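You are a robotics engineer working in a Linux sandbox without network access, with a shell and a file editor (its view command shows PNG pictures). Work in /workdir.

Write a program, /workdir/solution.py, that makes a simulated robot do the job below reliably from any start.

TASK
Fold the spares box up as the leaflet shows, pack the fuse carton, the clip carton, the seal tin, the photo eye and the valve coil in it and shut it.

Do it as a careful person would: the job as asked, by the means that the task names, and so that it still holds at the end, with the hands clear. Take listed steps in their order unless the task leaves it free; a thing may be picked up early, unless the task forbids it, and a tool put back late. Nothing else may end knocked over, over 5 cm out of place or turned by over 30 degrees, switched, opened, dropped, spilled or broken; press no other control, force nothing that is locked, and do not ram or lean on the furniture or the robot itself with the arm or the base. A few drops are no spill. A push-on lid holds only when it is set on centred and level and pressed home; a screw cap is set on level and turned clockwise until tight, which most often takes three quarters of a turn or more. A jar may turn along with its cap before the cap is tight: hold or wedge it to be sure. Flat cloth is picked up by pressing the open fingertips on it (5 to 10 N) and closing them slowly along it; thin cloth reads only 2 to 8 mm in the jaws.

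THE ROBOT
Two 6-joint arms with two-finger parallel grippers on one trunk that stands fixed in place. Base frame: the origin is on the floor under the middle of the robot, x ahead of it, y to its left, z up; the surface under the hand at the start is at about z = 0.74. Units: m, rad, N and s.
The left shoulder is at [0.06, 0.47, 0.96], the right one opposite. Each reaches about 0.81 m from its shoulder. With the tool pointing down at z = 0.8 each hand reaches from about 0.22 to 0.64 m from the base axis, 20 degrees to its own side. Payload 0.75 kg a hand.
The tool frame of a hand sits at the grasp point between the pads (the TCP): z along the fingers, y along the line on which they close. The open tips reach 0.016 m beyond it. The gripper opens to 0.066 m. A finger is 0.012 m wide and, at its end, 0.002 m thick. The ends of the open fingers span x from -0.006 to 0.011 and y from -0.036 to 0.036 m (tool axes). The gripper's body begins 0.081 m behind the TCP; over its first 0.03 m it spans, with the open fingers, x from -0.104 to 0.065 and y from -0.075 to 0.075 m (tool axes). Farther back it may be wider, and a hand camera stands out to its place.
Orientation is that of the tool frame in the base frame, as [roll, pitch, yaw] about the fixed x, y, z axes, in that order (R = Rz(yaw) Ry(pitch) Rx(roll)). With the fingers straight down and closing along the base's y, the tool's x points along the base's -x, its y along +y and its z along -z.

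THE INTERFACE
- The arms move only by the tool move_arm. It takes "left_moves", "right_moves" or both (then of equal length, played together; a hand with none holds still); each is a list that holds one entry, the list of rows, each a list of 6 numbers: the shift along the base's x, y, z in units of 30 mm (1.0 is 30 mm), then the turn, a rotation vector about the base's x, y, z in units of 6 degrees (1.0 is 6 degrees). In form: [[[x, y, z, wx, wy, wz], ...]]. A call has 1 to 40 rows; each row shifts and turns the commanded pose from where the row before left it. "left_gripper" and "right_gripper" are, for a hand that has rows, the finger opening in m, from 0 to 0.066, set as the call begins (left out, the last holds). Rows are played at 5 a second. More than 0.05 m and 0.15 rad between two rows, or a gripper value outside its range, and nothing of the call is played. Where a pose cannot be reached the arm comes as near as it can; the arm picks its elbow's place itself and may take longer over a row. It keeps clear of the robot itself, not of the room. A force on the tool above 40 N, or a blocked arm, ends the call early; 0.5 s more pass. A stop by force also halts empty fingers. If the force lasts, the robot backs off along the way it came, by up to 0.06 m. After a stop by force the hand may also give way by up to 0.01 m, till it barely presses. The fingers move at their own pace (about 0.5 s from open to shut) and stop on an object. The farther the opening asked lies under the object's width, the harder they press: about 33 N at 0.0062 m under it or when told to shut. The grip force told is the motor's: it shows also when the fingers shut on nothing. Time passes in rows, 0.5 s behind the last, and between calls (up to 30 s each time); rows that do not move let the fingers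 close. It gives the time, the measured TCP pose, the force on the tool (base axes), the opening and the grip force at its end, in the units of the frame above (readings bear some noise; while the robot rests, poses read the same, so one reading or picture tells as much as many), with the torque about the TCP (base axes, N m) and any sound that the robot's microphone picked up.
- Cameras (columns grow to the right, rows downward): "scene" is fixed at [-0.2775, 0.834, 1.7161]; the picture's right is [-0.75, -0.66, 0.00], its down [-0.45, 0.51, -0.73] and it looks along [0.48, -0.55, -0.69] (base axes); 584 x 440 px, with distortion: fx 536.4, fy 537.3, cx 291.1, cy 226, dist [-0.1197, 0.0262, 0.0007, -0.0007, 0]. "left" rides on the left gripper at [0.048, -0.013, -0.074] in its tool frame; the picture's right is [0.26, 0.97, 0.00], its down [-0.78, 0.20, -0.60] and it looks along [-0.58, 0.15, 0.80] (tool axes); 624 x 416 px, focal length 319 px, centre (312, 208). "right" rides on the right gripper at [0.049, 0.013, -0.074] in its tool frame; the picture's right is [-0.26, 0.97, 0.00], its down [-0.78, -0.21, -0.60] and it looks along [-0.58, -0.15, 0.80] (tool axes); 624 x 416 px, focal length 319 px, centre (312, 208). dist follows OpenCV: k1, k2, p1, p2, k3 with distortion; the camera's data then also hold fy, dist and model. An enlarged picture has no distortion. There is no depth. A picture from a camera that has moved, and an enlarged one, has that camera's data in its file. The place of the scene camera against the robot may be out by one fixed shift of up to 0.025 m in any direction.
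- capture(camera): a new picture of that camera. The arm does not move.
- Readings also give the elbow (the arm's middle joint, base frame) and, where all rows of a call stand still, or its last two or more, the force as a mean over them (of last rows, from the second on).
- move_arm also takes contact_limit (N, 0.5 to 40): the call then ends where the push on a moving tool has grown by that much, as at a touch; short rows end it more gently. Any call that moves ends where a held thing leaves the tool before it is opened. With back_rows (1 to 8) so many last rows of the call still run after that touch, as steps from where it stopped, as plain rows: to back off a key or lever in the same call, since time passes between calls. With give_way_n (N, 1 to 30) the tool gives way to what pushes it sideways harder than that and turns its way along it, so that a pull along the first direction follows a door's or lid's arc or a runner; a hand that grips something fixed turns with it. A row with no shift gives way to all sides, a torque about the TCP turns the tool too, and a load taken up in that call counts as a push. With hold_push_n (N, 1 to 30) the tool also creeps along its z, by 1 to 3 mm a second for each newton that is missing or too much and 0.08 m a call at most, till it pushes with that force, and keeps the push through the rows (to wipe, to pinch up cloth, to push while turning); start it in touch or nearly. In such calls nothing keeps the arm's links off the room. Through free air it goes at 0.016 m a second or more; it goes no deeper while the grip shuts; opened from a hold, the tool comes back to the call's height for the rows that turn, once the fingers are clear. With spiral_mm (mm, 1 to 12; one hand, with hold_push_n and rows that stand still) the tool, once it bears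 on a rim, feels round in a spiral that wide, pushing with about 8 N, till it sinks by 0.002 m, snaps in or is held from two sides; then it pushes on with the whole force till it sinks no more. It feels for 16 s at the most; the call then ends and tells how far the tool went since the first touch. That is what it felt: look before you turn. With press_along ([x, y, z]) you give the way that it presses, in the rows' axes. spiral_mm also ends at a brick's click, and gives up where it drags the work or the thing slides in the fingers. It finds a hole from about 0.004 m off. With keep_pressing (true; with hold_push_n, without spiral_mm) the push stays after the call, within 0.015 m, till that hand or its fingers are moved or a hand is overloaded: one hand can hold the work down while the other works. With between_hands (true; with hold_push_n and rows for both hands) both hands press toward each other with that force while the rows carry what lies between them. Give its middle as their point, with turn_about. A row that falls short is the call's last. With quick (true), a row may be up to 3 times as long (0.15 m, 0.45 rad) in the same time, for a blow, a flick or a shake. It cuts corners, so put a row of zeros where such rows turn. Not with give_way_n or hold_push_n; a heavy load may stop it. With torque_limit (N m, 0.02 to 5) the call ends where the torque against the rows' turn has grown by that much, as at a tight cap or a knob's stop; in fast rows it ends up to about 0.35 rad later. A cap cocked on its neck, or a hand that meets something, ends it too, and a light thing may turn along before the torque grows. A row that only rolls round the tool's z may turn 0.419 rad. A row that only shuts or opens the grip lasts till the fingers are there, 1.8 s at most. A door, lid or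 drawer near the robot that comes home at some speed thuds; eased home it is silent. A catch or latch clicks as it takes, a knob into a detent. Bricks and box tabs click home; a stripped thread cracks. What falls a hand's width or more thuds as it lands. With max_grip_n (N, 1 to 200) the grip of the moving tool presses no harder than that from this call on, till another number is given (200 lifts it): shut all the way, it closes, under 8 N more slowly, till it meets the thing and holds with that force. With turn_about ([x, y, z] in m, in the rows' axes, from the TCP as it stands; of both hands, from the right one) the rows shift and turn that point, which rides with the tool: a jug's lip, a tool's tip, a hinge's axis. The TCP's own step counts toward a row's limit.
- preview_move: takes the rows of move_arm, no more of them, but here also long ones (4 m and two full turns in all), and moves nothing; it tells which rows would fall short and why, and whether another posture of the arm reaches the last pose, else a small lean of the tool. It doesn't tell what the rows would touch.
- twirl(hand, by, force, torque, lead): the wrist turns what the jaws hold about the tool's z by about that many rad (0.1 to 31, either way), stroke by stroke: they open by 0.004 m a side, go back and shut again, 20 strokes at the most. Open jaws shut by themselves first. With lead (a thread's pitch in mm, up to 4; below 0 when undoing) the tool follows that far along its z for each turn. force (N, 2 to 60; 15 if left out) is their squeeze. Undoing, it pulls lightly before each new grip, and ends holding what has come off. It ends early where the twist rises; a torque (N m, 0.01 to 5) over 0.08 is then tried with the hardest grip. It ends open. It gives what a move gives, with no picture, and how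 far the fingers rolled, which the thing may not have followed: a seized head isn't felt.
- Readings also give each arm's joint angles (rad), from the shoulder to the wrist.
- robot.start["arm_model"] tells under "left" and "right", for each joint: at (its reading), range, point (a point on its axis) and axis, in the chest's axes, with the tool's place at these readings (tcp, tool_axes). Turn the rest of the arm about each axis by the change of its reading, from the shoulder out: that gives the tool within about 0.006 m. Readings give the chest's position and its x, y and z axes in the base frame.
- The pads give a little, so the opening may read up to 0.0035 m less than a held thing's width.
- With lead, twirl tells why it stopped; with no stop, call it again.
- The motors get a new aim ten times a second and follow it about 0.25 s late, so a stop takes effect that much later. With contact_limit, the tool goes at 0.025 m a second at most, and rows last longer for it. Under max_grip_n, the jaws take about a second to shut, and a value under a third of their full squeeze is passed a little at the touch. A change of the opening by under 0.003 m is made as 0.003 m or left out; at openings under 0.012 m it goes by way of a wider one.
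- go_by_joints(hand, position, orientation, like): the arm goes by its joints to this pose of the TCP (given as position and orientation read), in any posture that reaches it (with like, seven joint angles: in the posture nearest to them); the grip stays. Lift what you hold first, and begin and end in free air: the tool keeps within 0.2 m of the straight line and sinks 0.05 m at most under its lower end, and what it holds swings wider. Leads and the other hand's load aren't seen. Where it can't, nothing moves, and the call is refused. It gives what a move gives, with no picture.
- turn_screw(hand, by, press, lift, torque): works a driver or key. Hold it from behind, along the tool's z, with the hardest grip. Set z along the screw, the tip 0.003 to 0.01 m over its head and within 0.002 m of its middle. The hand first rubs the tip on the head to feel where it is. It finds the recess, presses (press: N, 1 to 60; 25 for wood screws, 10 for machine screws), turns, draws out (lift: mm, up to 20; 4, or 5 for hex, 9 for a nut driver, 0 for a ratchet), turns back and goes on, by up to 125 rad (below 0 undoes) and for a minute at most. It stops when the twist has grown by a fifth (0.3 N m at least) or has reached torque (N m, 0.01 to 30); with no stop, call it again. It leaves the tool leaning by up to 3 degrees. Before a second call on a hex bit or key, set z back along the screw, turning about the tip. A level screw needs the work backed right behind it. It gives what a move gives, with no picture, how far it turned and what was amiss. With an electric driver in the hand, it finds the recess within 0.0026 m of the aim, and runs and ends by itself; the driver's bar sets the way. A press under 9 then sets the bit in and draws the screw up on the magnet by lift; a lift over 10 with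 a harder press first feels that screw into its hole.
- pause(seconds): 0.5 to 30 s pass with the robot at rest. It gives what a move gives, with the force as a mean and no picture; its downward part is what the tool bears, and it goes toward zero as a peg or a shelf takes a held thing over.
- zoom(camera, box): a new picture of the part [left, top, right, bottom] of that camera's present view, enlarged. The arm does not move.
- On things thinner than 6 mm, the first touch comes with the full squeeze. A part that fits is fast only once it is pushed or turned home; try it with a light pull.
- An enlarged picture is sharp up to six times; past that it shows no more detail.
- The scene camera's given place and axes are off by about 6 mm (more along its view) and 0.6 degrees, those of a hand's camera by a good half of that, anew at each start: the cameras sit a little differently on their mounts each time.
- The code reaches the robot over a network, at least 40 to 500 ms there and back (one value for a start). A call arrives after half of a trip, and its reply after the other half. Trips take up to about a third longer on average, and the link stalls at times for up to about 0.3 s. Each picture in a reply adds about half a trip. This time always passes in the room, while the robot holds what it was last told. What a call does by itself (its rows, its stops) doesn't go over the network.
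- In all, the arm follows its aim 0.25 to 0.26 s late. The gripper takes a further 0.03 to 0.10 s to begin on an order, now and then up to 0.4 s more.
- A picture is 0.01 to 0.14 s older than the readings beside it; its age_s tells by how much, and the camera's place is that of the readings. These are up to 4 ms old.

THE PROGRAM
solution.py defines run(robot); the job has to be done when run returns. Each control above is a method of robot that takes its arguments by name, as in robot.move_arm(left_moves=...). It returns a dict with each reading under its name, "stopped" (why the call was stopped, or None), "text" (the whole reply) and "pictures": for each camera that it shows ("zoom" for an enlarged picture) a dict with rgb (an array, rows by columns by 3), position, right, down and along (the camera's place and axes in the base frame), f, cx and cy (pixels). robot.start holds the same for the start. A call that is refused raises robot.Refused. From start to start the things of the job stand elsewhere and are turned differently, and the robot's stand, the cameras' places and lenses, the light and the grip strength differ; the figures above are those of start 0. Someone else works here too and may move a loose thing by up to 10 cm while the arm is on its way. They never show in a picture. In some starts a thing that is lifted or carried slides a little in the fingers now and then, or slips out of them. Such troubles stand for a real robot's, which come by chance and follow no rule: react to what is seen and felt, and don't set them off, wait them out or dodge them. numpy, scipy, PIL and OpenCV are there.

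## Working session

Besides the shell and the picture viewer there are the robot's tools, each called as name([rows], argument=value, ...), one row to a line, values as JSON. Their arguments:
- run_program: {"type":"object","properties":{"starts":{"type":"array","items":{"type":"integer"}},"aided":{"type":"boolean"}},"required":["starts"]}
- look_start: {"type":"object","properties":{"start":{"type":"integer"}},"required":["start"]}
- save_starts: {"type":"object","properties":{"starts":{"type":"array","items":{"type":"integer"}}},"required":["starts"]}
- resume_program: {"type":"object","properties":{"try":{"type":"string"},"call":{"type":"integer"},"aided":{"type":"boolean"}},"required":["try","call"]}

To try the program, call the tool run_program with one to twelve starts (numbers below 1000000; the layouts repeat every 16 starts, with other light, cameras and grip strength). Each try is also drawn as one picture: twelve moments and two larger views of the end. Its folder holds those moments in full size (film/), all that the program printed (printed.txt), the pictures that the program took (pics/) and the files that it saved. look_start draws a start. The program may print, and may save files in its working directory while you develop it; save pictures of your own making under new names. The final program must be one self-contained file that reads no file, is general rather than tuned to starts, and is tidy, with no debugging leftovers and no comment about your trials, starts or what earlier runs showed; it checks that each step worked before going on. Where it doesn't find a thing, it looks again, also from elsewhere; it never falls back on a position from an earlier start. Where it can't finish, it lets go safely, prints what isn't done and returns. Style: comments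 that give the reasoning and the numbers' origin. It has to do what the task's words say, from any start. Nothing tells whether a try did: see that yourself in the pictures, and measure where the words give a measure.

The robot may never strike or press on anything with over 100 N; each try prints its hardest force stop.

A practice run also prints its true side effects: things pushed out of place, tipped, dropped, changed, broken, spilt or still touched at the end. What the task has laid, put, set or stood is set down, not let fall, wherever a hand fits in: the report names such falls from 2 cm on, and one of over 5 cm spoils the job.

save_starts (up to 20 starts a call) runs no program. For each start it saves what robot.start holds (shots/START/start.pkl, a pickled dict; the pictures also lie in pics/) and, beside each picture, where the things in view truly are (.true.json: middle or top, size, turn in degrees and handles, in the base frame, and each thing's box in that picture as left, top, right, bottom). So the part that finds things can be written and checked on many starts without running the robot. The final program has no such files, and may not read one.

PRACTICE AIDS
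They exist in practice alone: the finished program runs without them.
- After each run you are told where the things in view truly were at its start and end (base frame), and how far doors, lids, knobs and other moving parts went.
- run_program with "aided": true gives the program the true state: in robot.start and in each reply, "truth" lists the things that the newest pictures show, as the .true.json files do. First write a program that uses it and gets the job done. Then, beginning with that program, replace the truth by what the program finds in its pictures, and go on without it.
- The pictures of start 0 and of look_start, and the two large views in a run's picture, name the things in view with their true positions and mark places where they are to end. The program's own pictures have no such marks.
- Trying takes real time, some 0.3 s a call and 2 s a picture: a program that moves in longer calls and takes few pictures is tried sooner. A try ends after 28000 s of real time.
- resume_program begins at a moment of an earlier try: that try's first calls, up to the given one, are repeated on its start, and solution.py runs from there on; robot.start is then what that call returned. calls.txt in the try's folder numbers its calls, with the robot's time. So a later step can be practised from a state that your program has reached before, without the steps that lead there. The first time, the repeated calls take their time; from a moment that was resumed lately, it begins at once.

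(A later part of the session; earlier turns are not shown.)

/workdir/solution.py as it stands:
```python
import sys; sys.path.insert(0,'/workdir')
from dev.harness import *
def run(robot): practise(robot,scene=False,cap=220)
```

```bash
cd /workdir; cat src/g_fold.py
```

```text
# ----------------------------------------------------------------------------------- folding

KEPT = 0.595  # share of the held angle that a crease keeps after HOLD seconds
HOLD = 6.5
LIFTED = 4.5  # an edge this high lets a fingertip under it
# Press and squeeze (N) and tilt of the fingertips' line, for one pinch after another. The
# press must hold the inner tip in place by friction while the squeeze holds the edge.
PINCHES = [(22, 10, 0), (24, 12, -0.6), (24, 12, 0.6), (24, 14, 0)]

# A panel that lies flat, in box axes: a point of its hinge, the ways out to its edge and along
# the hinge toward the working arm, its depth, the side for the hand's camera.
Flat = namedtuple('Flat', 'hinge out along depth camera')


def pinch_pose(box, arm, flat, inner, turn, width):
    return leaning_pose(box, arm, inner, flat.out * sind(turn) - UP * cosd(turn),
                        flat.out * cosd(turn) + UP * sind(turn), width, flat.camera, flat.along)


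def pinch(bench, arm, flat, turn, attempt):
    """Raise a flat panel's edge, under which no finger fits yet.

    One fingertip presses just inside the crease, the other stands on the table against the
    edge. The hand squeezes the panel between them and rolls about the inner tip.
    """
    box, out = bench.box, flat.out
    press, squeeze, rock = PINCHES[attempt % len(PINCHES)]
    width = min(OPEN, flat.depth + 13)
    level = rock - np.degrees(CARD / width)  # the outer tip stands lower by the card's thickness
    inner = flat.hinge + out * (flat.depth + 5 - width) + (CARD + 0.5) * UP

    def push(down):
        return -down * UP - 4 * box.along(out)  # the inward 4 N keep the outer tip at the edge

    bench.travel(arm, pinch_pose(box, arm, flat, inner + 8 * UP, level, width), width)
    bench.settle(arm, 1)
    arm.touch = TIP
    path = arm.line(pinch_pose(box, arm, flat, inner, level, width), 4)
    bench.play({arm: path + path[-1:]}, push={arm: np.outer((0, 0.35, 0.7, 1), -5 * UP)})
    inner = inner - 7 * out
    bench.play({arm: arm.line(pinch_pose(box, arm, flat, inner, level, width), 4)}, push={arm: push(5)})
    bench.play({arm: [arm.aim] * 2}, push={arm: [push(0.6 * press), push(press)]}, take_up=False)
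    bench.squeeze(arm, width - 20, squeeze)

    held = arm.width
    inner = inner + out * (width - held) / 2
    arm.touch = apply(inverse(pinch_pose(box, arm, flat, inner, level, held)), box.point(inner))
    steps = int(turn / 4.5)
    for k, angle in enumerate(np.linspace(0, turn, steps + 1)[1:], 1):
        x, z = held + 2 - flat.depth * (1 - cosd(angle)), flat.depth * sind(angle)  # from tip to edge
        roll = level + np.degrees(np.arctan2(z, x))
        T = pinch_pose(box, arm, flat, inner, roll, np.hypot(x, z) - 2)
        bench.play({arm: arm.follow([T])}, push={arm: push(press + 6)}, max_grip_n=squeeze + min(4, angle / 4))
        press -= max(0, arm.force[2] - 27)  # well under the force stop
        if arm.width < held - 12:  # the edge has slipped off; what it gained so far is kept
            break
        if k in (steps // 2, steps - 2, steps):
            bench.pause(2.5)
    # The press comes off first, and the fingers open before they roll back.
    bench.play({arm: arm.follow([lifted(T, 1), lifted(T, 3)])}, take_up=False, learn=False)
    back = [pinch_pose(box, arm, flat, inner + height * UP, share * roll, width)
            for share, height in ((1, 6), (1, 8), (0.7, 10), (0.4, 12), (0, 14))]
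    bench.play({arm: arm.follow(back)}, {arm: width}, max_grip_n=200)


def sweep_pose(box, arm, flat, angle, tilt, off=0):
    """The open hand's outer finger behind the panel, its tip 12 mm past the edge."""
    out = flat.out
    outward, inside = out * cosd(angle) + UP * sind(angle), UP * cosd(angle) - out * sind(angle)
    edge = flat.hinge + CARD / 2 * (UP - inside) + flat.depth * outward
    pad = tilt + 6  # the pads lean back by 6 degrees
    tip = edge - 12 * (out * sind(pad) + UP * cosd(pad) if angle < 90 - pad else outward)
    tip[2] = max(tip[2], 2.5)
    return leaning_pose(box, arm, tip + off * out, -out * sind(tilt) - UP * cosd(tilt),
                        UP * sind(tilt) - out * cosd(tilt), OPEN, flat.camera, flat.along, 5)


def sweep(bench, arm, flat, start, end, tilt):
    """Push a raised panel over to the angle end, hold it there and let it come back gently."""
    box = bench.box

    def poses(angles, off=0):
        return [sweep_pose(box, arm, flat, angle, tilt, off) for angle in angles]

    bench.travel(arm, *poses([start], 8), OPEN)
    bench.go(arm, *poses([start], 4), within=2)
    arm.touch = apply(inverse(*poses([90])), box.point(flat.hinge + (flat.depth - 12) * UP))
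    angles = np.linspace(start, end, int((end - start) / 7) + 2)
    # The crease takes 4 N at the edge, and it takes as much again to wedge the finger under.
    forces = [box.along(4 * UP * cosd(a) - 4 * flat.out * (sind(a) + max(0, 1 - a / 60))) for a in angles]
    bench.play({arm: arm.follow(poses(angles))}, push={arm: forces})
    bench.pause(HOLD)
    bench.play({arm: arm.follow(poses(np.linspace(end, 0.45 * end, 7)))}, learn=False)


def fold_flat(bench, name, flat, end, place, spots, stands, tilt=8):
    """Fold a flat panel until it stands within the range given; the arm at that end works."""
    arm, look_at = bench.arm_at(end), flat.hinge[1] + 15 * end
    held = [min(160, (stands[0] + 6) / KEPT)]
    pinches = count()

    def hands(box):
        inner = flat.hinge - 12 * flat.out + CARD * UP
        return ([sweep_pose(box, arm, flat, angle, tilt) for angle in np.linspace(15, held[0], 5)]
                + [pinch_pose(box, arm, flat, inner + height * UP, 29, OPEN) for height in (0, 10)])

    def step(_):
        bench.set_up(name, end, look_at, *place, spots, hands, [{name: 90}, {name: held[0]}])
        angle = bench.box.angles[name]
        if flat.depth * sind(angle) < LIFTED:
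            pinch(bench, arm, flat, 36, next(pinches))
            bench.see(end, look_at, {name: 8})
            return
        sweep(bench, arm, flat, angle, held[-1], tilt)
        # Folded this far, a side brings its ears down on the end walls, which bend them outward.
        bench.see(end, look_at, {name: KEPT * held[-1]} | {e: -15 for e in EARS if PANELS[e].parent == name})
        short = stands[0] + 3 - bench.box.angles[name]
        held.append(held[-1] + np.clip(short / KEPT, 0, 6) * (short < 30))

    bench.until(lambda: bench.box.angles[name] >= stands[0] + 2 - len(held), step, 10, bench.recheck(end, look_at, name))


def edge_place(bench, u, reach):
    """The x of the box that puts an edge that far from its middle where it can be pinched."""
    return bench.near_x + reach if u == NEAR else 510 - reach


def fold_side(bench, u):
    flat = Flat(vec(u * SIDE_X, -55, 0), u * X, -Y, SIDE_HEIGHT, -Y)
    spots = [(u * x, y) for x in (-10, 15, 40) for y in (45, 62)]
    fold_flat(bench, side(u), flat, FRONT, (edge_place(bench, u, SIDE_X + SIDE_HEIGHT), -35), spots, (86, 95))


def fold_wing(bench, u):
    flat = Flat(vec(u * WING_X, 253, 0), u * X, Y, WING_DEPTH, u * Y)
    spots = [(u * x, y) for x in (-15, 5, 25) for y in (165, 178)]
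    fold_flat(bench, wing(u), flat, BACK, (edge_place(bench, u, WING_X + WING_DEPTH), -60), spots, (89, 100))


def fold_flap(bench):
    """Short of square, so that it later springs against the front wall and holds the lid shut."""
    flat = Flat(vec(0, FLAP_Y, 0), Y, -X, FLAP_DEPTH, -X)
    spots = [(x, y) for x in (-45, -20, 0, 20, 45) for y in (160, 172)]
    fold_flat(bench, 'flap', flat, BACK, (360, -60), spots, (68, 84), tilt=25)


def take_card(bench, arm, name, above, *poses):
    """Come down over a standing panel's edge, go through the poses and grip it by its faces."""
    bench.travel(arm, above, 40)
    bench.settle(arm, 4)
    for T in poses:
        bench.go(arm, T, within=2)
    bench.squeeze(arm, 0, 15)
    if arm.width < 0.7:  # the pads give, so the card reads 2 mm
        raise Trouble(f'the {name} was not between the fingers')


def ear_pose(box, u, v, flip, angle, stand, height=28):
    """Fingers from above on both faces of an ear, 46 mm from its hinge; stand: the side's angle.

    The wrist has no turn to spare for an ear that is bent outward, so it then only shifts.
    """
    up = u * X * cosd(stand) + UP * sind(stand)
    outward, camera = (v * Y * cosd(a) + (UP * cosd(stand) - u * X * sind(stand)) * sind(a) for a in (angle, max(angle, 0)))
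    return grip_pose(box, vec(u * SIDE_X, v * EAR_Y, CARD / 2) + height * up + 46 * outward, -up, flip * camera)


def fold_ear(bench, u, v):
    """An ear is gripped and turned by the wrist, as a mere push would bend its side instead."""
    name, arm, held = ear(u, v), bench.arm_at(v), 152
    look = bench.recheck(v, 80 * v, name, side(u))

    def flip(box, u):
        angles = np.linspace(box.angles[ear(u, v)], held, 20)
        return max((1, -1), key=lambda f: min(arm.ease(ear_pose(box, u, v, f, a, 89)) for a in angles))

    def hands(box):
        return [ear_pose(box, k, v, way, a, 85)
                for k in (NEAR, FAR) for way in [flip(box, k)] for a in (-20, 40, 100, held)]

    def step(attempt):
        spots = [(x, -v * y) for x in (-25, 0, 25) for y in (45, 65, 95)]
        bench.set_up(('ears', v), v, 80 * v, 370, 32 if v == BACK else -52, spots, hands)
        look()
        box = bench.box
        found, stand, way = box.angles[name], box.angles[side(u)], flip(box, u)
        start, end = max(found, 0), held + 4 * attempt

        def at(angle, stand=89, height=28):  # the side is kept square: bent outward, it would stay so
            return ear_pose(box, u, v, way, angle, stand, height)

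        take_card(bench, arm, name, at(found, stand, 66), at(found, stand), at(start, stand))
        bench.play({arm: arm.follow([at(a, np.interp(a - start, (0, 20), (stand, 89)))
                                     for a in np.linspace(start, end, 22)])})
        bench.settle(arm, 2, 2)
        bench.pause(HOLD + 0.5)
        bench.play({arm: arm.follow([at(a) for a in np.linspace(end, KEPT * end, 9)])})
        bench.play({arm: [arm.aim] + arm.line(at(KEPT * end, height=62))}, {arm: 20}, max_grip_n=200)
        bench.see(v, 80 * v, {name: KEPT * end, side(u): stand})

    bench.until(lambda: bench.box.angles[name] > 78, step, 4, look)


INNER_WALL = Flat(vec(0, 55 - EDGE_Y, 0), -Y, -X, 55, -X)  # bends at both creases of the wall top
FRONT_CREASES = ('front wall', 'wall top', 'inner wall')


def front_state(box):
    """The front wall's angle, and the roll of the inner wall against it."""
    front, top, inner = (box.angles[name] for name in FRONT_CREASES)
    return front, top + inner


def front_angles(front, roll):
    return dict(zip(FRONT_CREASES, (front, roll / 2, roll / 2)))


def front_ray(angle):
    return ray(angle) * (1, -1, 1)


PUSH_OPENING = 50


def push_pose(box, arm, front, roll, r, off=0):
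    """The outer fingertip behind the inner wall, r from its hinge. At first it lies flat, as a wedge."""
    slope, depth = front + roll, EDGE_Y - INNER_Y
    tilt = np.interp(slope, (50, 130), (38, 8))
    edge = on_inner_wall(front, roll, depth, np.interp(roll, (35, 100), (0.3, 0.72)))
    tip = edge - (depth - r) * front_ray(max(slope, 84 - tilt))
    tip[2] = max(tip[2], 2.5)
    return leaning_pose(box, arm, tip - off * Y, -front_ray(90 - tilt), -front_ray(-tilt), PUSH_OPENING, -X, -X)


# Stages of rolling the inner wall over: the roll, the front wall's angle, the hand's tilt and
# the play left to the finger outside.
ROLL_STAGES = np.array([(60, 84, 47, 2), (75, 84, 36, 2), (90, 84, 23, 1), (105, 86, 12, 1), (120, 89, 2, 0),
                        (135, 90, -4, 0), (150, 90, -7, 0), (162, 90, -10, 1)])


def roll_pose(box, arm, front, roll):
    """One fingertip on the inner wall, the other outside the front wall. Also gives the opening."""
    tilt, play = (np.interp(roll, ROLL_STAGES[:, 0], column) for column in ROLL_STAGES.T[2:])
    width = (on_inner_wall(90, roll, 39, 0.7)[1] + END_Y + CARD / 2 + play) / cosd(tilt)
    tilt = min(50, tilt + 90 - front)
    closing = front_ray(180 - tilt)
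    outer = on_inner_wall(front, roll, 39, 0.7) - width * closing
    return leaning_pose(box, arm, outer, -front_ray(90 - tilt), closing, width, -X, -X), width


def push_front(bench, arm, r, stages, back):
    """Set the fingertip at r and push through the stages: front wall, roll, r and force.

    A fingertip that slid toward the hinge would buckle the inner crease, so r only grows.
    """
    box = bench.box
    start = (*np.maximum(front_state(box), 0), r, 0)
    way = [start] + [stage for stage in stages if sum(stage[:2]) > sum(start[:2]) + 10]

    def play(states):
        """The push is square to the wall, at last straight down; the wedge takes 2 N more."""
        forces = [box.along(force * front_ray(min(front + roll + 80, 265)) + 2 * Y * max(0, 1 - front / 40))
                  for front, roll, _, force in states]
        bench.play({arm: arm.follow([push_pose(box, arm, *state[:3]) for state in states])}, push={arm: forces})

    bench.travel(arm, lifted(push_pose(box, arm, *start[:3], 22), 5), PUSH_OPENING)
    bench.settle(arm, 2)
    bench.go(arm, push_pose(box, arm, *start[:3], 2), within=2)
    arm.touch = TIP - PUSH_OPENING / 2 * np.sign(arm.aimed()[:3, 1] @ box.along(Y)) * Y
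    for a, b in zip(way, way[1:]):
        play(np.linspace(a, b, 5)[1:])
    bench.pause(HOLD)
    play(np.vstack([np.linspace(a, b, 5)[1:] for a, b in zip([way[-1], *back], back)]))
    bench.relax(arm)


def raise_front(bench, arm):
    roll = front_state(bench.box)[1] + 12  # the two upper creases give that much and spring back
    stages = [(front, roll, 36 + front / 30, 2.5) for front in (15, 35, 55, 75, 90)]
    push_front(bench, arm, 36, stages, [(42, roll - 12, 39, 0)])


def crease_wall_top(bench, arm):
    """Of two creases this close together, the one that gave first would take all the bending.

    Only a push near them loads the lower one so much more (by a third) that it is the one to
    give. Ears stand up to 3 mm too high and the wall top would shove them in, so the front wall
    leans back while the inner wall comes down on them.
    """
    roll = front_state(bench.box)[1] + 8
    stages = [(72, roll, 16, 2), (90, roll + 5, 17, 4), (90, 55, 18, 10), (90, 68, 19, 10), (87, 82, 20, 10),
              (85, 96, 21, 10), (86, 110, 22, 10), (89, 122, 23, 10), (90, 132, 24, 10)]
    push_front(bench, arm, 16, stages, [(85, 80, 24, 2), (42, 65, 24, 0)])


def lock_tabs(bench, arm):
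    """Shut the fingers on both walls and push the tabs down. Tells whether they clicked.

    The tabs drag over the base, so the inner wall has to rise by their length before it can
    drop into the slots. Rocking the hand shifts it against the front wall either way.
    """
    clicks = bench.clicks

    def rocked(T, angle):
        return turn_about(apply(T, TIP), np.radians(angle) * bench.box.hand * bench.box.along(X)) @ T

    for _ in range(6):
        if arm.width > 12:
            bench.go(arm, shifted(rocked(arm.tool(), 3), bench.box.along((0, -1, 1))), width=0, learn=False)
    bench.squeeze(arm, 0, 16)
    top = arm.aimed()
    for depth in (3, 6, 9, 12):
        if bench.clicks < clicks + 2:
            bench.go(arm, lifted(rocked(top, -depth), -depth), learn=False, max_grip_n=16)
    bench.relax(arm)
    return bench.clicks > clicks


def roll_front(bench, arm):
    """Stand the front wall against the ears, roll the inner wall over them and lock it."""
    box = bench.box
    front, roll = front_state(box)

    def roll_through(stages):
        for angle, stand, *_ in stages:
            T, width = roll_pose(box, arm, stand, angle)
            bench.go(arm, T, 6, width, push={arm: np.zeros(3)}, max_grip_n=200)

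    def arc(start, end):
        bench.play({arm: arm.follow([roll_pose(box, arm, *state)[0] for state in np.linspace(start, end, 8)])})

    bench.travel(arm, *roll_pose(box, arm, front - 12, roll - 8))
    bench.settle(arm, 2)
    arc((front - 12, roll - 8), (82, roll))
    for _ in range(3):
        roll_through(ROLL_STAGES[ROLL_STAGES[:, 0] > roll + 5])
        if lock_tabs(bench, arm):
            bench.squeeze(arm, 30, 200)
            return True
        # The sprung wall would hook a finger that left upward, so the hand goes back as it came.
        roll = 90
        roll_through(ROLL_STAGES[ROLL_STAGES[:, 0] >= roll][-2::-1])
    arc((84, roll), (40, roll))
    return False


def fold_front(bench):
    arm, pinches = bench.arm_at(FRONT), count()

    def hands(box):
        return ([push_pose(box, arm, 90, 110, 22), pinch_pose(box, arm, INNER_WALL, vec(0, -129, CARD), 42, OPEN)]
                + [roll_pose(box, arm, 90, roll)[0] for roll in (75, 105, 150)])

    def step(_):
        bench.set_up('front wall', FRONT, -110, 370, -20, list(product((-15, 0, 15), (20, 35, 50))), hands)
        front, roll = front_state(bench.box)
        if on_inner_wall(front, roll, EDGE_Y - INNER_Y, 0.5)[2] < LIFTED:
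            pinch(bench, arm, INNER_WALL, 45, next(pinches))
            bench.see(FRONT, -130, front_angles(1, 8))
        elif front < 35:
            raise_front(bench, arm)
            bench.see(FRONT, -110, front_angles(52, roll))
        elif roll < 58:
            crease_wall_top(bench, arm)
            bench.see(FRONT, -110, front_angles(52, 75))
        else:
            clicked = roll_front(bench, arm)
            bench.see(FRONT, -80, front_angles(90, 180) if clicked else front_angles(55, 105))

    def locked():  # nothing but its tabs would keep the inner wall rolled this far
        front, roll = front_state(bench.box)
        return front > 80 and roll > 160

    bench.until(locked, step, 10, bench.recheck(FRONT, -100, *FRONT_CREASES))
```

```bash
cd /workdir; cat src/h_pack.py; cat dev/sol.sh dev/lg.sh build.py
```

```text
# ----------------------------------------------------------------------------------- packing

GRIP_FORCE = 12.0  # holds several times a part's weight and spares the light cartons
GRIP_HEIGHT = 8.0  # fingertips just under a part's middle

Move = namedtuple('Move', 'arm grip goal')  # grip: the tool's pose in the part's frame


def part_points(lie):
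    rim = corners(lie.size)[1::2]
    return apply(lie.pose, np.linspace(rim[:, None], rim[None], 7).reshape(-1, 3))


def note_parts(bench, view):
    """Note where the view shows parts, and return those."""
    seen = {part: lie for part in PARTS if (lie := measure_part(view, part))}
    bench.lies.update(seen)
    return seen


def look_about(bench, target, distance):
    arm = bench.arm_near(target)
    bench.withdraw(bench.other(arm))
    return bench.views(arm, target, unit(X + 0.6 * unit((target - arm.shoulder) * (1, 1, 0))), distance)


def find_part(bench, part):
    """Look where it was last seen, then all over the table, then all over from other sides."""
    spots = [vec(x, way * y, 0) for x, y in ((360, 350), (520, 300), (270, 300), (320, 490), (560, 480), (620, 150), (380, 100))
             for way in (-1, 1)]
    last = bench.lies.pop(part, None)
    if last:
        spots = [last.pose[:3, 3], *sorted(spots, key=lambda spot: length(spot - last.pose[:3, 3]))]
    for sides in (1, 3):
        for spot in spots:
            for view in islice(look_about(bench, spot, 330), sides):
                if part in note_parts(bench, view):
                    return
    raise Trouble(f'the {part.name} is not to be found')


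def obstacles_to(bench, part):
    card = bench.box.cloud()
    return np.vstack([card[card[:, 2] > 5]] + [part_points(lie) for p, lie in bench.lies.items() if p != part])


def grips(lie):
    """Grips across the part's breadth: upright ones first, and those that stay off the far things."""
    ranked = []
    for lean, roll, yaw in product(range(-36, 37, 12), (0, 8, -8), range(0, 360, 30 if is_round(lie.size) else 180)):
        R = rotation(np.radians(yaw) * UP) @ rotation(np.radians(roll) * X) @ rotation(np.radians(lean) * Y)
        R = R @ tool_axes(-UP, X)
        grip = pose(R, (GRIP_HEIGHT + abs(roll) / 6) * UP - R @ TIP)
        beyond = max(0, apply(lie.pose @ grip, BODY_POINTS)[:, 0].max() - 600)  # the leaflet stands there
        ranked.append((abs(lean) + 3 * abs(roll) + beyond / 3, grip))
    return [grip for _, grip in sorted(ranked, key=lambda entry: entry[0])]


def over(T):
    """Just above a grip, and enough to the camera's side to have all of the part in the picture."""
    return T @ pose(p=(16, 0, -72))


def plan_move(bench, part, goals):
    """An arm and a grip that serve where the part lies and at one of the goals; or None."""
    lie, obstacles = bench.lies[part], obstacles_to(bench, part)

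    def works(arm, T):
        return (arm.span(T) < REACH - 15  # an arm near full stretch steers too coarsely
                and all(arm.ease(there) > 0 for there in (T, over(T), lifted(T, 75)))
                and clearance(T, lie.size[1] + 7, obstacles) > 0)

    for grip, arm in product(grips(lie), sorted(bench.arms, key=lambda arm: -arm.side * lie.pose[1, 3])):
        if works(arm, lie.pose @ grip):
            goal = next((goal for goal in goals if works(arm, goal @ grip)), None)
            if goal is not None:
                return Move(arm, grip, goal)
    return None


def holds(arm, lie):
    return abs(arm.width - (lie.size[1] - 1.5)) < 4  # the pads give, so it reads up to 3.5 mm less


def pick_up(bench, part, move):
    """Grip the part, unless a last look from just above shows that it has been moved."""
    arm, lie = move.arm, bench.lies[part]
    T, obstacles = lie.pose @ move.grip, obstacles_to(bench, part)
    openings = [w for w in (OPEN, lie.size[1] + 16) if clearance(T, w, obstacles) > 4]
    width = min(OPEN, max(openings, default=lie.size[1] + 8))
    bench.make_room(bench.other(arm), [over(T), lifted(move.goal @ move.grip, 70)])
    bench.travel(arm, over(T), OPEN)
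    seen = measure_part(bench.view(arm), part)
    if not seen or seen.size != lie.size:
        find_part(bench, part)
        return False
    # A round part has no yaw, and the others look the same after half a turn.
    turn = 0 if is_round(lie.size) else wrapped(2 * difference(lie.pose, seen.pose)[5]) / 2
    bench.lies[part] = Lie(pose(rotation(turn * UP) @ lie.pose[:3, :3], seen.pose[:3, 3]), lie.size)
    if length(difference(lie.pose, seen.pose)[:3]) > 12 or abs(turn) > 0.25:
        return False
    T = bench.lies[part].pose @ move.grip
    bench.go(arm, backed(T, 32), width=width, within=1.5)
    bench.go(arm, T, 6, within=1.5)
    bench.squeeze(arm, 0, GRIP_FORCE)
    if not holds(arm, lie):
        raise Trouble(f'the {part.name} was not between the fingers')
    return True


def move_part(bench, part, move, height):
    """Pick the part up, carry it at that height, set it down at the goal and see how it lies."""
    if not pick_up(bench, part, move):
        return
    arm, lie, T = move.arm, bench.lies[part], move.goal @ move.grip
    above, = arm.follow([lifted(T, height)])
    bench.lies[part] = lie
    bench.go(arm, lifted(arm.aimed(), height), 10)
    if holds(arm, lie):
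        bench.play({arm: arm.glide(arm.aim, above) + [above]}, take_up=False)
        bench.settle(arm, 1.5)
    if holds(arm, lie):
        bench.lies[part] = Lie(move.goal, lie.size)
        bench.go(arm, lifted(T, 10), 8, within=1.5)
        bench.go(arm, T, 4, within=1)
        bench.squeeze(arm, lie.size[1] + 7, 200)
        bench.go(arm, backed(T, 65), 10)
        bench.go(arm, over(T), width=OPEN)
        if part in note_parts(bench, bench.view(arm)):
            return
    find_part(bench, part)


def work_area(bench):
    """Points over which the blank will pass as it is turned square and moved about."""
    start, goal = bench.box.place, bench.squared_place(MIDDLE_X, -35)
    places = [*np.linspace(start, goal, 6), *(bench.squared_place(x, y) for x in (360, 425) for y in (-85, 40))]
    return np.vstack([bench.box.changed(place=place).cloud()[::3] for place in places]) * (1, 1, 0)


def is_aside(area, point):
    return length(area - point).min() > 52  # half a part's diagonal, and room for the blank to stray


def shows_table(view, point):
    points = point + np.vstack([np.c_[radius * AROUND, np.zeros(len(AROUND))] for radius in (15, 30, 45)])
    return view.sample(view.project(apply(inverse(view.camera), points)))[3].mean() > 0.95


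def draw_in(bench, part):
    """A tilted fingertip reaches farther than a grip. It slides the part toward the arm's best range."""
    lie = bench.lies[part]
    top = lie.pose[:3, 3] + lie.size[2] * UP
    arm = bench.arm_near(top)
    shift = 90 * unit(vec(400, arm.side * 400, top[2]) - top)
    T = roomiest_press(arm, [top - 4 * unit(shift)], shift, obstacles_to(bench, part))  # off middle, lest it tip
    if T is None:
        raise Trouble(f'the {part.name} is out of reach')
    bench.make_room(bench.other(arm), [T])
    bench.press(arm, T, 9)
    bench.slide(arm, shift, 9)
    bench.relax(arm)
    bench.lies[part] = Lie(shifted(lie.pose, shift), lie.size)
    find_part(bench, part)


def put_aside(bench, part, area):
    """Move the part to a bare spot beside the work area, where its arm reaches it well."""
    if not plan_move(bench, part, [bench.lies[part].pose]):
        return draw_in(bench, part)
    way = np.sign(bench.lies[part].pose[1, 3])
    spots = [vec(x, way * y, 0) for y in (370, 430, 465) for x in (400, 315, 485, 360, 440, 280)]
    for view in look_about(bench, vec(400, way * 430, 0), 360):
        note_parts(bench, view)
        others = [lie.pose[:3, 3] for p, lie in bench.lies.items() if p != part]
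        bare = [spot for spot in spots if is_aside(area, spot) and shows_table(view, spot)
                and all(length(spot - other) > 80 for other in others)]
        move = plan_move(bench, part, [on_table(*spot[:2], yaw) for spot in bare for yaw in np.arange(12) * np.pi / 6])
        if move:
            return move_part(bench, part, move, 40)
    raise Trouble(f'there is no room for the {part.name}')


def clear_work_area(bench):
    area = work_area(bench)
    for part in PARTS:
        if part not in bench.lies:
            find_part(bench, part)
    for part in sorted(PARTS, key=lambda part: -abs(bench.lies[part].pose[1, 3])):
        bench.until(lambda: part in bench.lies and is_aside(area, bench.lies[part].pose[:3, 3]),
                    lambda _: put_aside(bench, part, area), 5, lambda: find_part(bench, part))


def slot_poses(box, part):
    """Lengthwise along y, either way round. The doubled front wall shifts the rows back by 3.5 mm."""
    x, row = part.slot
    middle = box.point((x, 3.5 + 36 * row * box.hand, CARD))
    return [pose(rotation((box.place[2] + turn) * UP), middle) for turn in (np.pi / 2, -np.pi / 2)]


def is_packed(bench, part):
    """In its slot, and so clear of where the wings and the flap come down."""
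    if part not in bench.lies:
        return False
    lie = bench.lies[part]
    points = apply(inverse(bench.box.frame()), part_points(lie))
    off = difference(lie.pose, slot_poses(bench.box, part)[0])
    return length(off[:2]) < 12 and (abs(points - (0, 3.5, 0)) < (82, 76, 45)).all()


def place_box(bench):
    """Square in the middle, where it stays for packing and shutting."""
    bench.set_up('packing', FRONT, -40, MIDDLE_X, 0, [(0, 0), (0, 30)], lambda box: [], turned=4)
    bench.withdraw(*bench.arms)


def pack(bench, part):
    def step(_):
        move = plan_move(bench, part, slot_poses(bench.box, part))
        if move:
            move_part(bench, part, move, 70)  # over the walls, which are 56 mm high
            bench.see(BACK if move.arm is bench.arm_at(BACK) else FRONT, 0)
        else:
            put_aside(bench, part, work_area(bench))

    def look_again():
        bench.see(FRONT, -40)
        find_part(bench, part)

    find_part(bench, part)
    bench.until(lambda: is_packed(bench, part), step, 6, look_again)
#!/bin/bash
# dev/sol.sh "args of practise"
cd /workdir; python build.py dev
cat > solution.py <<F
import sys; sys.path.insert(0,'/workdir')
from dev.harness import *
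def run(robot): practise(robot,$1)
F
#!/bin/bash
# dev/lg.sh RUN from to : compact log between call numbers
f=$(ls -d /workdir/runs/$1*|head -1)/log.txt
awk -v a=$2 -v b=$3 '{ if ($1 ~ /^[0-9]+$/) n=$1+0; else if ($1=="SEE") n=$2+0; if (n>=a && n<=b) print }' $f | grep -v "PART" | sed -E 's/ [0-9]+s [a-z_]+:[0-9]+>/ /; s/:[0-9]+//; s/ \| / /; s/ +$//; s/STOP stopped in row/STOP/' | cut -c1-${4:-170}
"""python build.py        -> solution.py (final, self-contained)
   python build.py dev    -> kit.py only (imported by the practice harness)"""
import glob,sys
text='\n\n'.join(open(f).read().rstrip('\n')+'\n' for f in sorted(glob.glob('/workdir/src/*.py')))
open('/workdir/kit.py','w').write(text)
if len(sys.argv)==1: open('/workdir/solution.py','w').write(text)
```

```bash
cd /workdir; for s in 20 22; do echo "#### $s"; awk '/===== 18/,0' runs/075_start$s/log.txt | sed -E 's/ [0-9]+s [a-z_]+:[0-9]+>/ /; s/:[0-9]+//; s/ \| / /; s/ +$//; s/STOP stopped in row/STOP/' | cut -c1-190 | sed -n '18,62p'; done
```

```text
#### 20
814 lower_lid r [-2,46,90,-2,90,43] e2.3 w65/1 F[0,0,5] fw=90 lid=48 fbe=90
815 lower_lid r [-2,41,83,-1,87,38] e1.3 w65/0 F[-5,-4,5] lid=58
816 lower_lid r [0,38,78,0,86,39] e1.4 w62/0 F[-8,-11,12] wt=90 iw=89 lid=63 B=(373,3,741,179,0)
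817 lower_lid r [1,38,78,1,86,39] e1.9 w62/1 F[-4,-8,14] fbe=91
818 lower_lid r [0,37,79,0,86,39] e1.5 w63/2 F[-5,-8,13]
819 lower_lid r [1,37,78,0,85,39] e1.3 w62/0 F[-8,-13,14] bw=91 lid=62 fbe=92
820 tuck_flap l [0,-122,108] e2.0 w0/20 F[4,-3,-4] fw=99 wt=91 bw=90 lid=66 flap=67 nbe=92 B=(375,6,741,179,0)
821 tuck_flap l [0,-106,139,0,-45,157] e1.5 w64/0 F[-3,3,0]
822 tuck_flap l [0,-92,90,0,-31,107] e1.1 w64/0 F[0,0,3] fw=90
823 tuck_flap l [0,-78,82,0,-34,101] e2.1 w48/0 F[5,-5,-3] | r [2,36,73,0,84,34] e4.1 w62/0 F[4,3,-2] bw=88 lid=72 flap=86 nbe=90 fbe=90
824 tuck_flap l [2,-66,86,2,-36,103] e3.2 w35/0 F[6,-4,-2] | r [-1,38,74,-1,86,35] e3.1 w62/0 F[5,3,-3] bw=86 lid=74 flap=101 fbe=89 B=(375,5,741,179,0)
825 tuck_flap l [1,-66,75,1,-37,95] e2.6 w35/0 F[1,0,3] | r [-1,34,75,-1,84,39] e1.7 w62/0 F[-1,0,-4] lid=76 flap=105
826 tuck_flap l [0,-68,58,1,-41,81] e1.2 w35/1 F[2,1,3] | r [0,32,69,0,83,39] e1.4 w59/0 F[-3,-4,2] bw=87 lid=82 flap=106 B=(375,4,741,179,0)
827 tuck_flap l [-3,-96,67,-4,-36,79] e6.4 w60/1 F[-4,4,1] | r [-1,31,66,-1,83,38] e1.8 w59/0 F[-3,-4,2] flap=94 B=(375,7,741,179,0)
828 tuck_flap l [0,-100,48,0,-42,65] e1.1 w60/0 F[4,-5,-1] | r [0,33,62,0,86,38] e1.4 w59/0 F[-4,-4,2] bw=88 lid=88 flap=91 fbe=90
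829 tuck_flap l [0,-100,34,0,-44,55] e0.7 w60/0 F[0,-1,4] | r [0,32,58,0,84,38] e0.4 w56/0 F[-3,-4,1] bw=90 lid=91 flap=89
830 tuck_flap pause
831 tuck_flap r [0,49,114,0,111,91] e1.9 w66/0 F[5,4,-3]
832 tuck_flap l [0,-125,86,0,-63,110] e2.1 w66/0 F[4,-5,-3] bw=87 lid=89 flap=90
833 withdraw l [-3,-204,94,7,-142,115] e2.0 w66/0 F[6,-3,-2] | r [11,129,116,2,191,96] e3.4 w66/0 F[5,4,-2] fbe=89
834 travel r [-27,165,170,39,160,164] e3.7 w66/0 F[-4,-3,-1]
  SEE 836 ok [373.6  10.6 179.8] err [0.1 4.4 1.1] wall top 94(91) inner wall 94(89) back wall 86(87) lid 90(89) near front ear 84(90) near wing 97(90) far front ear 85(90)
CKPT 19 call 836
===== 19 press it home
837 travel l [-7,-235,95,7,-174,115] e2.3 w66/0 F[5,-3,-2]
838 travel l [-3,-74,69] e2.8 w0/20 F[-4,4,0] fw=99
839 press l [1,-75,56] e1.3 w0/21 F[3,-4,27]
840 1838s press_home pause
841 withdraw l [2,-154,106] e2.5 w0/21 F[6,-5,-1] fw=90 iw=88 lid=86 flap=92 B=(374,9,741,-180,0)
842 travel r [-30,169,169,36,165,163] e2.1 w66/0 F[-6,-3,0]
  SEE 844 ok [372.1  10.9 180.4] err [-1.1  3.7  1.6] wall top 94(91) inner wall 94(88) back wall 87(87) lid 86(86) near front ear 84(90) near wing 97(90) far front ear 85(90)
845 withdraw r [-29,214,169,36,219,161] e0.9 w66/0 F[6,2,-1] fw=99
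846 travel l [2,-76,66] e2.9 w0/20 F[-4,3,2]
847 press l [0,-77,56] e0.8 w0/20 F[1,-1,18] fw=98 lid=87 flap=91
848 travel r [-30,237,169,35,245,160] e1.7 w66/0 F[5,3,-2]
849 travel r [0,-16,71] e1.2 w0/20 F[-4,-4,3]
850 lower_lid r [1,-42,68] e2.5 w0/20 F[-4,-6,2] lid=88 flap=90
851 lower_lid pause
852 lower_lid r [0,44,95] e4.0 w0/20 F[0,0,1] fw=90 lid=89
853 lower_lid r [-1,37,104,-1,79,57] e17.3 w62/0 F[2,4,14] fw=89 bw=88 lid=92 flap=88
854 lower_lid r [-2,34,102,-2,76,57] e20.2 w61/0 F[-10,-7,28] bw=91 fbe=93
855 lower_lid r [-1,30,102,-1,74,59] e23.3 w61/0 F[-1,0,-1] B=(374,10,742,-180,0)  STOP 3 (right hand): the force on the tool passed its limit
856 lower_lid l [0,-77,57] e0.6 w0/20 F[-1,0,18] fw=90 bw=90 fbe=92 B=(375,10,742,-180,1)
  TROUBLE ('a hand met something',) ['step', 'lower_lid:2007', 'go:476', 'play:473']
857 relax l [1,-77,57] e0.6 w0/21 F[-2,1,-2] fbe=90 B=(375,10,742,-180,0)
#### 22
830 lower_lid l [2,40,100] e2.8 w0/17 F[1,0,5] bw=90 lid=42 B=(375,-6,741,1,0)
831 lower_lid l [-1,91,44,-1,46,91] e1.6 w65/1 F[1,1,4] fw=90 lid=44 fbe=90
832 lower_lid l [-1,86,37,-1,39,84] e1.8 w65/1 F[-4,3,6] lid=56
833 lower_lid l [0,86,38,0,37,78] e0.8 w63/2 F[-7,9,12] lid=62
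834 tuck_flap r [0,-128,109] e1.7 w0/16 F[5,3,-4] fw=98 wt=90 lid=64 flap=71 B=(376,-6,741,1,0)
835 tuck_flap r [0,-44,157,0,-106,140] e1.9 w64/0 F[-5,-5,0] lid=65
836 tuck_flap r [1,-31,108,1,-93,91] e1.4 w64/0 F[0,1,3] fw=90
837 tuck_flap l [-1,86,34,-1,37,73] e4.0 w62/0 F[0,-1,1] | r [2,-34,102,2,-78,83] e2.3 w48/0 F[5,5,-2] bw=89 lid=70 flap=85 B=(376,-8,741,1,0)
838 tuck_flap l [1,86,36,1,38,76] e2.2 w63/0 F[1,-2,-5] | r [2,-37,102,2,-65,85] e3.1 w33/1 F[5,4,0] bw=86 lid=74 flap=94 nbe=89 fbe=89 B=(376,-4,741,1,0)
839 tuck_flap l [2,85,38,2,37,73] e2.1 w60/1 F[1,2,-5] | r [1,-39,94,1,-66,75] e1.9 w34/1 F[1,-1,3] lid=77 flap=98 B=(377,-4,741,1,0)
840 tuck_flap l [1,86,39,1,34,69] e1.7 w60/1 F[-4,6,1] | r [2,-41,81,2,-67,59] e1.7 w34/1 F[2,-1,4] bw=87 lid=83 flap=100 B=(376,-3,741,1,0)
841 tuck_flap l [-3,81,40,-3,29,69] e5.0 w60/0 F[-4,4,1] | r [-5,-37,79,-5,-95,67] e7.4 w60/1 F[-4,-5,2] iw=89 bw=88 lid=80 flap=95 nbe=90 fbe=90 B=(375,-12,741,1,0)
842 tuck_flap l [0,83,39,0,31,63] e1.7 w57/0 F[-4,5,1] | r [-2,-42,64,-1,-99,48] e2.7 w60/0 F[4,5,-1] bw=89 lid=87 flap=92
843 tuck_flap l [-2,84,37,-2,31,57] e2.2 w57/0 F[-3,4,2] | r [0,-43,57,0,-99,35] e2.2 w60/0 F[0,1,5] bw=90 lid=91 flap=89
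844 tuck_flap pause lid=92
845 tuck_flap l [1,111,90,1,50,113] e2.7 w66/0 F[4,-6,-3] flap=88
846 tuck_flap r [0,-64,109,0,-125,86] e2.9 w66/0 F[6,5,-4]
847 withdraw l [2,190,97,12,128,117] e3.9 w66/0 F[4,-4,-2] | r [7,-143,115,-3,-205,94] e2.7 w66/0 F[5,3,-2]
848 travel l [38,162,163,-28,167,169] e3.5 w66/0 F[-5,3,0]
  SEE 850 ok [381.  -12.3   0.7] err [-0.7 -5.3 -0.6] wall top 96(90) back wall 90(90) lid 90(92) near front ear 85(90)
CKPT 19 call 850
===== 19 press it home
851 travel r [9,-169,115,-5,-230,95] e1.0 w66/0 F[6,3,-2]
852 travel r [-3,-77,67] e3.3 w0/17 F[-3,-5,2] fw=97
853 press r [1,-73,69] e1.8 w0/17 F[-4,-5,0]
854 press r [2,-75,57] e1.9 w0/16 F[2,2,28] wt=91 lid=90 flap=89
855 1595s press_home pause
856 withdraw r [2,-156,105] e3.1 w0/16 F[6,5,-2] fw=90 wt=90 bw=87 fbe=89 B=(374,-14,741,0,0)
857 travel l [39,162,163,-26,166,168] e1.9 w66/0 F[-4,3,0]
  SEE 859 ok [380.1 -13.1   0.2] err [-1.1 -5.3 -0.8] wall top 96(90) back wall 83(87) lid 94(90) near front ear 85(90)
860 withdraw l [36,219,163,-29,216,171] e1.8 w66/0 F[6,-3,-1] fw=97
861 travel r [-2,-75,67] e3.5 w0/16 F[-4,-4,2]
862 press r [-1,-77,67] e1.3 w0/16 F[0,0,-4]
863 press r [-2,-78,56] e1.8 w0/16 F[2,1,17]
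864 travel l [40,245,162,-24,238,170] e2.7 w66/0 F[6,-3,-2]
865 travel l [-2,-13,65] e2.7 w0/16 F[-3,4,2] B=(374,-14,742,0,0)
866 lower_lid l [2,-42,52] e3.4 w0/16 F[-5,5,5] lid=93 flap=87 fs=90 B=(374,-14,741,0,0)
867 lower_lid pause
868 lower_lid l [0,43,95] e4.0 w0/16 F[0,0,2] fw=90 bw=88 lid=94 flap=85 fbe=90
869 lower_lid l [0,79,57,-1,38,103] e16.8 w62/0 F[3,-4,14] fw=89
870 lower_lid l [0,77,57,0,35,101] e19.4 w61/0 F[-8,7,28] bw=90 lid=92 flap=88
871 lower_lid l [1,77,58,1,32,101] e21.7 w62/0 F[0,0,2] fw=90  STOP 3 (left hand): the force on the tool passed its limit a
872 lower_lid r [-1,-78,57] e1.0 w0/17 F[-2,-2,16] B=(374,-14,742,0,0)
  TROUBLE ('a hand met something',) ['step', 'lower_lid:2007', 'go:476', 'play:473']
873 relax l [0,76,58,1,33,99] e1.1 w60/1 F[-3,2,-2]
```

```bash
cd /workdir; sed -i "s/^def short(n): .*/def short(n): return n.replace('far wing','fwg').replace('near wing','nwg') if 'wing' in n else ''.join(w[0] for w in n.split()) if ' ' in n else n/" dev/harness.py; for s in 24; do echo "#### $s"; awk '/===== 18/,0' runs/075_start$s/log.txt | sed -E 's/ [0-9]+s [a-z_]+:[0-9]+>/ /; s/:[0-9]+//; s/ \| / /; s/ +$//; s/STOP stopped in row/STOP/' | cut -c1-190 | sed -n '1,62p'; done; for s in 16 17 20 22 23 25 29 30 31; do echo "## $s"; awk '/===== 18/,/===== 19/' runs/075_start$s/log.txt | grep tuck_flap | sed -n '4,10p' | grep -o "lid=[0-9]*\|flap=[0-9]*\|bw=[0-9]*\|B=([0-9]*,[-0-9]*" | tr '\n' ' '; echo; done
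```

```text
#### 24
===== 18 shut the lid
944 withdraw l [46,173,216,-18,168,227] e6.6 w66/0 F[8,-6,0] fw=96
945 travel r [5,-76,69] e4.7 w0/18 F[-4,-3,2] fw=90
946 press r [2,-74,70] e4.3 w0/18 F[4,3,-4]
947 press r [1,-79,67] e1.8 w0/18 F[4,2,-4]
948 press r [-1,-78,56] e1.5 w0/18 F[-2,-3,18]
949 travel l [-73,233,58,-112,233,58] e4.9 w39/0 F[-3,3,2]
950 take_card l [-71,236,57,-110,236,57] e1.3 w39/0 F[-4,2,1] ffe=91
951 take_card l [-69,224,22,-108,224,22] e1.3 w39/0 F[-3,2,2] nfe=91
952 take_card l [-90,223,21] e1.7 w2/15 F[-5,6,9] nw=92
953 lift_lid l [-89,121,134] e3.4 w2/15 F[-3,9,-4] wt=82 iw=97 lid=4 nw=90 B=(370,0,744,3,2)
954 lift_lid pause B=(370,0,745,3,2)
955 lift_lid l [-90,191,84] e5.2 w2/15 F[2,-4,0] lid=5 nfe=90 ffe=90 B=(370,1,741,3,0)
956 lift_lid l [-75,197,128,-105,197,128] e3.3 w30/0 F[1,-1,-4] lid=-1
957 travel l [-72,232,159,-102,230,158] e1.5 w30/0 F[3,-4,-2]
958 travel l [42,252,218,-24,255,225] e3.1 w66/0 F[-6,4,-1]
  SEE 960 ok [370.  -2.   3.] err [ 1.  -0.8 -0.1] wall top 94(82) inner wall 94(97) back wall 20(0) lid 3(-1) near front ear 85(90) near wing 98(90) far front ear 85(90)
961 travel l [-1,295,41] e5.4 w0/18 F[-3,2,3]
962 lower_lid l [3,30,168] e4.3 w0/18 F[-5,6,1] fw=96 lid=24 B=(370,1,742,3,0)
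963 lower_lid pause lid=25
964 lower_lid l [2,39,102] e4.3 w0/18 F[1,-1,4] bw=90 lid=42 B=(370,0,741,3,0)
965 lower_lid l [-2,90,42,-2,45,90] e2.0 w66/1 F[1,0,4] fw=90 lid=46 fbe=90
966 lower_lid l [-1,86,37,-1,40,83] e1.9 w66/1 F[-4,5,4] lid=55
967 lower_lid l [-2,86,37,-2,37,76] e2.3 w62/0 F[-5,4,3] lid=63
968 lower_lid l [-1,86,37,-1,37,76] e1.7 w62/0 F[-5,4,3]
969 lower_lid l [2,84,39,2,36,78] e2.3 w62/0 F[-2,2,-1] lid=62
970 lower_lid l [1,85,38,1,36,78] e1.4 w63/1 F[5,-5,-2] lid=61
971 tuck_flap r [-1,-127,109] e0.4 w0/18 F[5,3,-4] fw=96
972 tuck_flap r [-4,-45,155,-4,-107,138] e3.7 w64/0 F[-4,-6,-1] lid=60
973 tuck_flap r [0,-32,109,1,-94,91] e1.4 w64/0 F[1,0,3] fw=90 lid=65
974 tuck_flap l [-4,86,36,-4,38,75] e4.6 w62/0 F[0,0,2] | r [1,-35,103,0,-79,84] e1.7 w48/0 F[6,6,-2] lid=68 flap=81
975 tuck_flap l [2,86,37,2,37,76] e2.7 w63/0 F[-4,4,2] | r [3,-35,104,3,-65,87] e3.6 w35/1 F[5,4,0] bw=86 lid=73 flap=93 nbe=89 fbe=89
976 tuck_flap l [2,85,38,2,37,73] e2.6 w60/0 F[-4,5,0] | r [3,-38,94,2,-67,74] e2.7 w35/1 F[2,0,4] lid=77 flap=98
977 tuck_flap l [1,85,39,1,34,69] e1.4 w60/0 F[-5,6,1] | r [0,-41,80,0,-68,57] e0.9 w35/1 F[2,0,3] bw=87 lid=82 flap=99 B=(369,1,741,3,0)
978 tuck_flap l [-2,83,40,-2,31,69] e3.5 w60/0 F[-4,3,2] | r [-3,-29,88,-3,-89,74] e15.5 w62/2 F[-4,-3,8] wt=83 iw=96 bw=86 lid=77 flap=90 B=(368,-6,741,2,0)
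979 tuck_flap l [-1,81,44,-2,30,68] e6.4 w57/0 F[-8,9,10] | r [-4,-31,88,-2,-88,69] e24.4 w60/2 F[-1,2,17] fw=89 wt=84 iw=95 bw=88 lid=76 flap=92 nbe=90 fbe=90
980 tuck_flap l [2,83,45,1,31,68] e8.6 w57/0 F[4,-1,3] | r [-2,-30,87,0,-86,67] e36.3 w59/1 F[-1,-2,3] wt=91 iw=89 bw=86 lid=78 flap=90 nbe=89 fbe=89 B=(371,-7,741,2,0)  STOP 4 (right hand):
  TROUBLE ('a hand met something',) ['until', 'step:2051', 'tuck_flap:2020', 'play:473']
981 relax l [2,83,45,1,31,68] e0.2 w57/0 F[3,-3,-4]
982 let_go l [0,99,88,-1,41,117] e9.4 w65/0 F[6,-5,-2] fw=96
983 relax r [-1,-28,91,1,-84,71] e3.8 w59/0 F[-1,-3,-1] lid=76 flap=82
984 let_go r [0,-31,138,4,-92,113] e11.3 w66/0 F[6,7,-2] bw=83 lid=61 flap=79
985 withdraw l [7,174,142,13,117,172] e8.4 w65/0 F[5,-4,-2] | r [0,-120,172,-6,-181,147] e8.5 w66/0 F[5,4,-1] bw=50 lid=44
986 travel l [38,183,220,-26,188,226] e2.3 w65/0 F[-5,5,-2]
  SEE 988 ok [370.2 -11.4   1.9] err [ 0.7 -6.7 -0.6] wall top 94(91) inner wall 94(89) back wall 48(50) lid 43(44) near front ear 85(90) near wing 98(90) far front ear 85(90)
989 travel r [-3,-154,251,-8,-212,220] e4.5 w66/0 F[5,4,1] fbe=88
990 travel r [-2,-77,64] e4.5 w0/19 F[-3,-3,2] fw=90
991 press r [-2,-77,66] e3.0 w0/19 F[1,0,-4]
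992 press r [0,-78,69] e1.2 w0/18 F[0,0,-4]
993 press r [3,-77,56] e2.7 w0/19 F[-2,-2,18]
994 travel l [0,140,161] e2.3 w0/20 F[-5,3,0] fw=96
995 lower_lid l [1,2,148] e3.3 w0/19 F[-5,6,1] fw=95 lid=56
996 lower_lid pause
997 lower_lid l [2,34,112] e14.8 w0/19 F[0,-1,13] fw=94 lid=57 nw=91
998 lower_lid l [7,83,61,8,42,107] e19.2 w62/0 F[-2,2,25] fw=90 bw=82 lid=59 fbe=98
999 lower_lid l [6,80,59,6,36,107] e23.1 w64/0 F[3,-2,2] bw=85 lid=65 fbe=89  STOP 3 (left hand): the force on the tool passed its limit a
1000 lower_lid r [2,-76,56] e2.3 w0/19 F[-4,1,12] fw=89 iw=88 lid=61
  TROUBLE ('a hand met something',) ['step', 'lower_lid:2007', 'go:476', 'play:473']
1001 relax l [8,80,64,8,40,109] e3.7 w60/0 F[4,-3,-2] fw=90 bw=84 lid=54
1002 let_go l [12,112,95,13,69,145] e9.0 w66/0 F[4,-3,-3] fw=95 bw=62 lid=51
1003 relax r [2,-75,57] e0.2 w0/18 F[0,-1,-2]
1004 let_go r [5,-101,92] e7.2 w0/19 F[5,4,-4]
## 16
bw=90 lid=70 flap=82 B=(377,-7 bw=86 lid=74 flap=97 lid=76 flap=100 B=(378,-7 bw=87 lid=82 flap=101 B=(378,-6 lid=81 flap=94 B=(377,-12 bw=89 lid=86 flap=93 bw=90 lid=90 flap=90 
## 17
lid=68 flap=85 bw=86 lid=74 flap=96 B=(373,-4 lid=76 flap=98 B=(374,-4 bw=87 lid=82 flap=100 B=(373,-3 lid=81 flap=93 B=(373,-10 bw=89 lid=87 flap=92 lid=92 flap=88 
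## 20
bw=88 lid=72 flap=86 bw=86 lid=74 flap=101 B=(375,5 lid=76 flap=105 bw=87 lid=82 flap=106 B=(375,4 flap=94 B=(375,7 bw=88 lid=88 flap=91 bw=90 lid=91 flap=89 
## 22
bw=89 lid=70 flap=85 B=(376,-8 bw=86 lid=74 flap=94 B=(376,-4 lid=77 flap=98 B=(377,-4 bw=87 lid=83 flap=100 B=(376,-3 bw=88 lid=80 flap=95 B=(375,-12 bw=89 lid=87 flap=92 bw=90 lid=91 flap=89 
## 23
lid=70 flap=86 B=(373,-3 bw=85 lid=73 flap=97 B=(375,0 bw=87 lid=76 flap=100 B=(375,1 lid=82 flap=101 bw=88 lid=81 flap=94 B=(373,-5 bw=90 lid=86 flap=93 lid=90 flap=90 
## 25
bw=86 lid=73 flap=86 B=(371,-8 lid=74 flap=95 B=(371,-1 lid=77 flap=96 B=(370,0 bw=88 lid=82 flap=101 B=(370,-1 lid=81 flap=94 B=(367,-10 lid=88 flap=91 bw=89 lid=92 flap=88 
## 29
bw=86 lid=74 flap=99 B=(374,-17 lid=73 flap=108 B=(375,-8 bw=85 lid=70 flap=105 B=(377,-5 bw=86 lid=76 flap=102 B=(376,-6 bw=87 lid=82 B=(374,-4 bw=88 lid=80 flap=95 B=(374,-7 bw=90 lid=86 flap=94 
## 30
bw=90 lid=74 flap=85 B=(376,-15 bw=86 lid=76 flap=99 B=(376,-12 lid=79 flap=105 B=(377,-12 bw=87 lid=82 flap=106 B=(377,-12 flap=94 B=(376,-14 bw=89 lid=87 flap=92 bw=90 lid=90 flap=90 
## 31
bw=90 lid=69 flap=85 B=(371,-19 bw=86 lid=74 flap=96 B=(371,-17 lid=78 flap=98 B=(372,-18 bw=87 lid=83 flap=102 B=(372,-17 lid=81 flap=94 B=(369,-25 bw=88 lid=88 flap=91 bw=90 lid=92 flap=88 
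```

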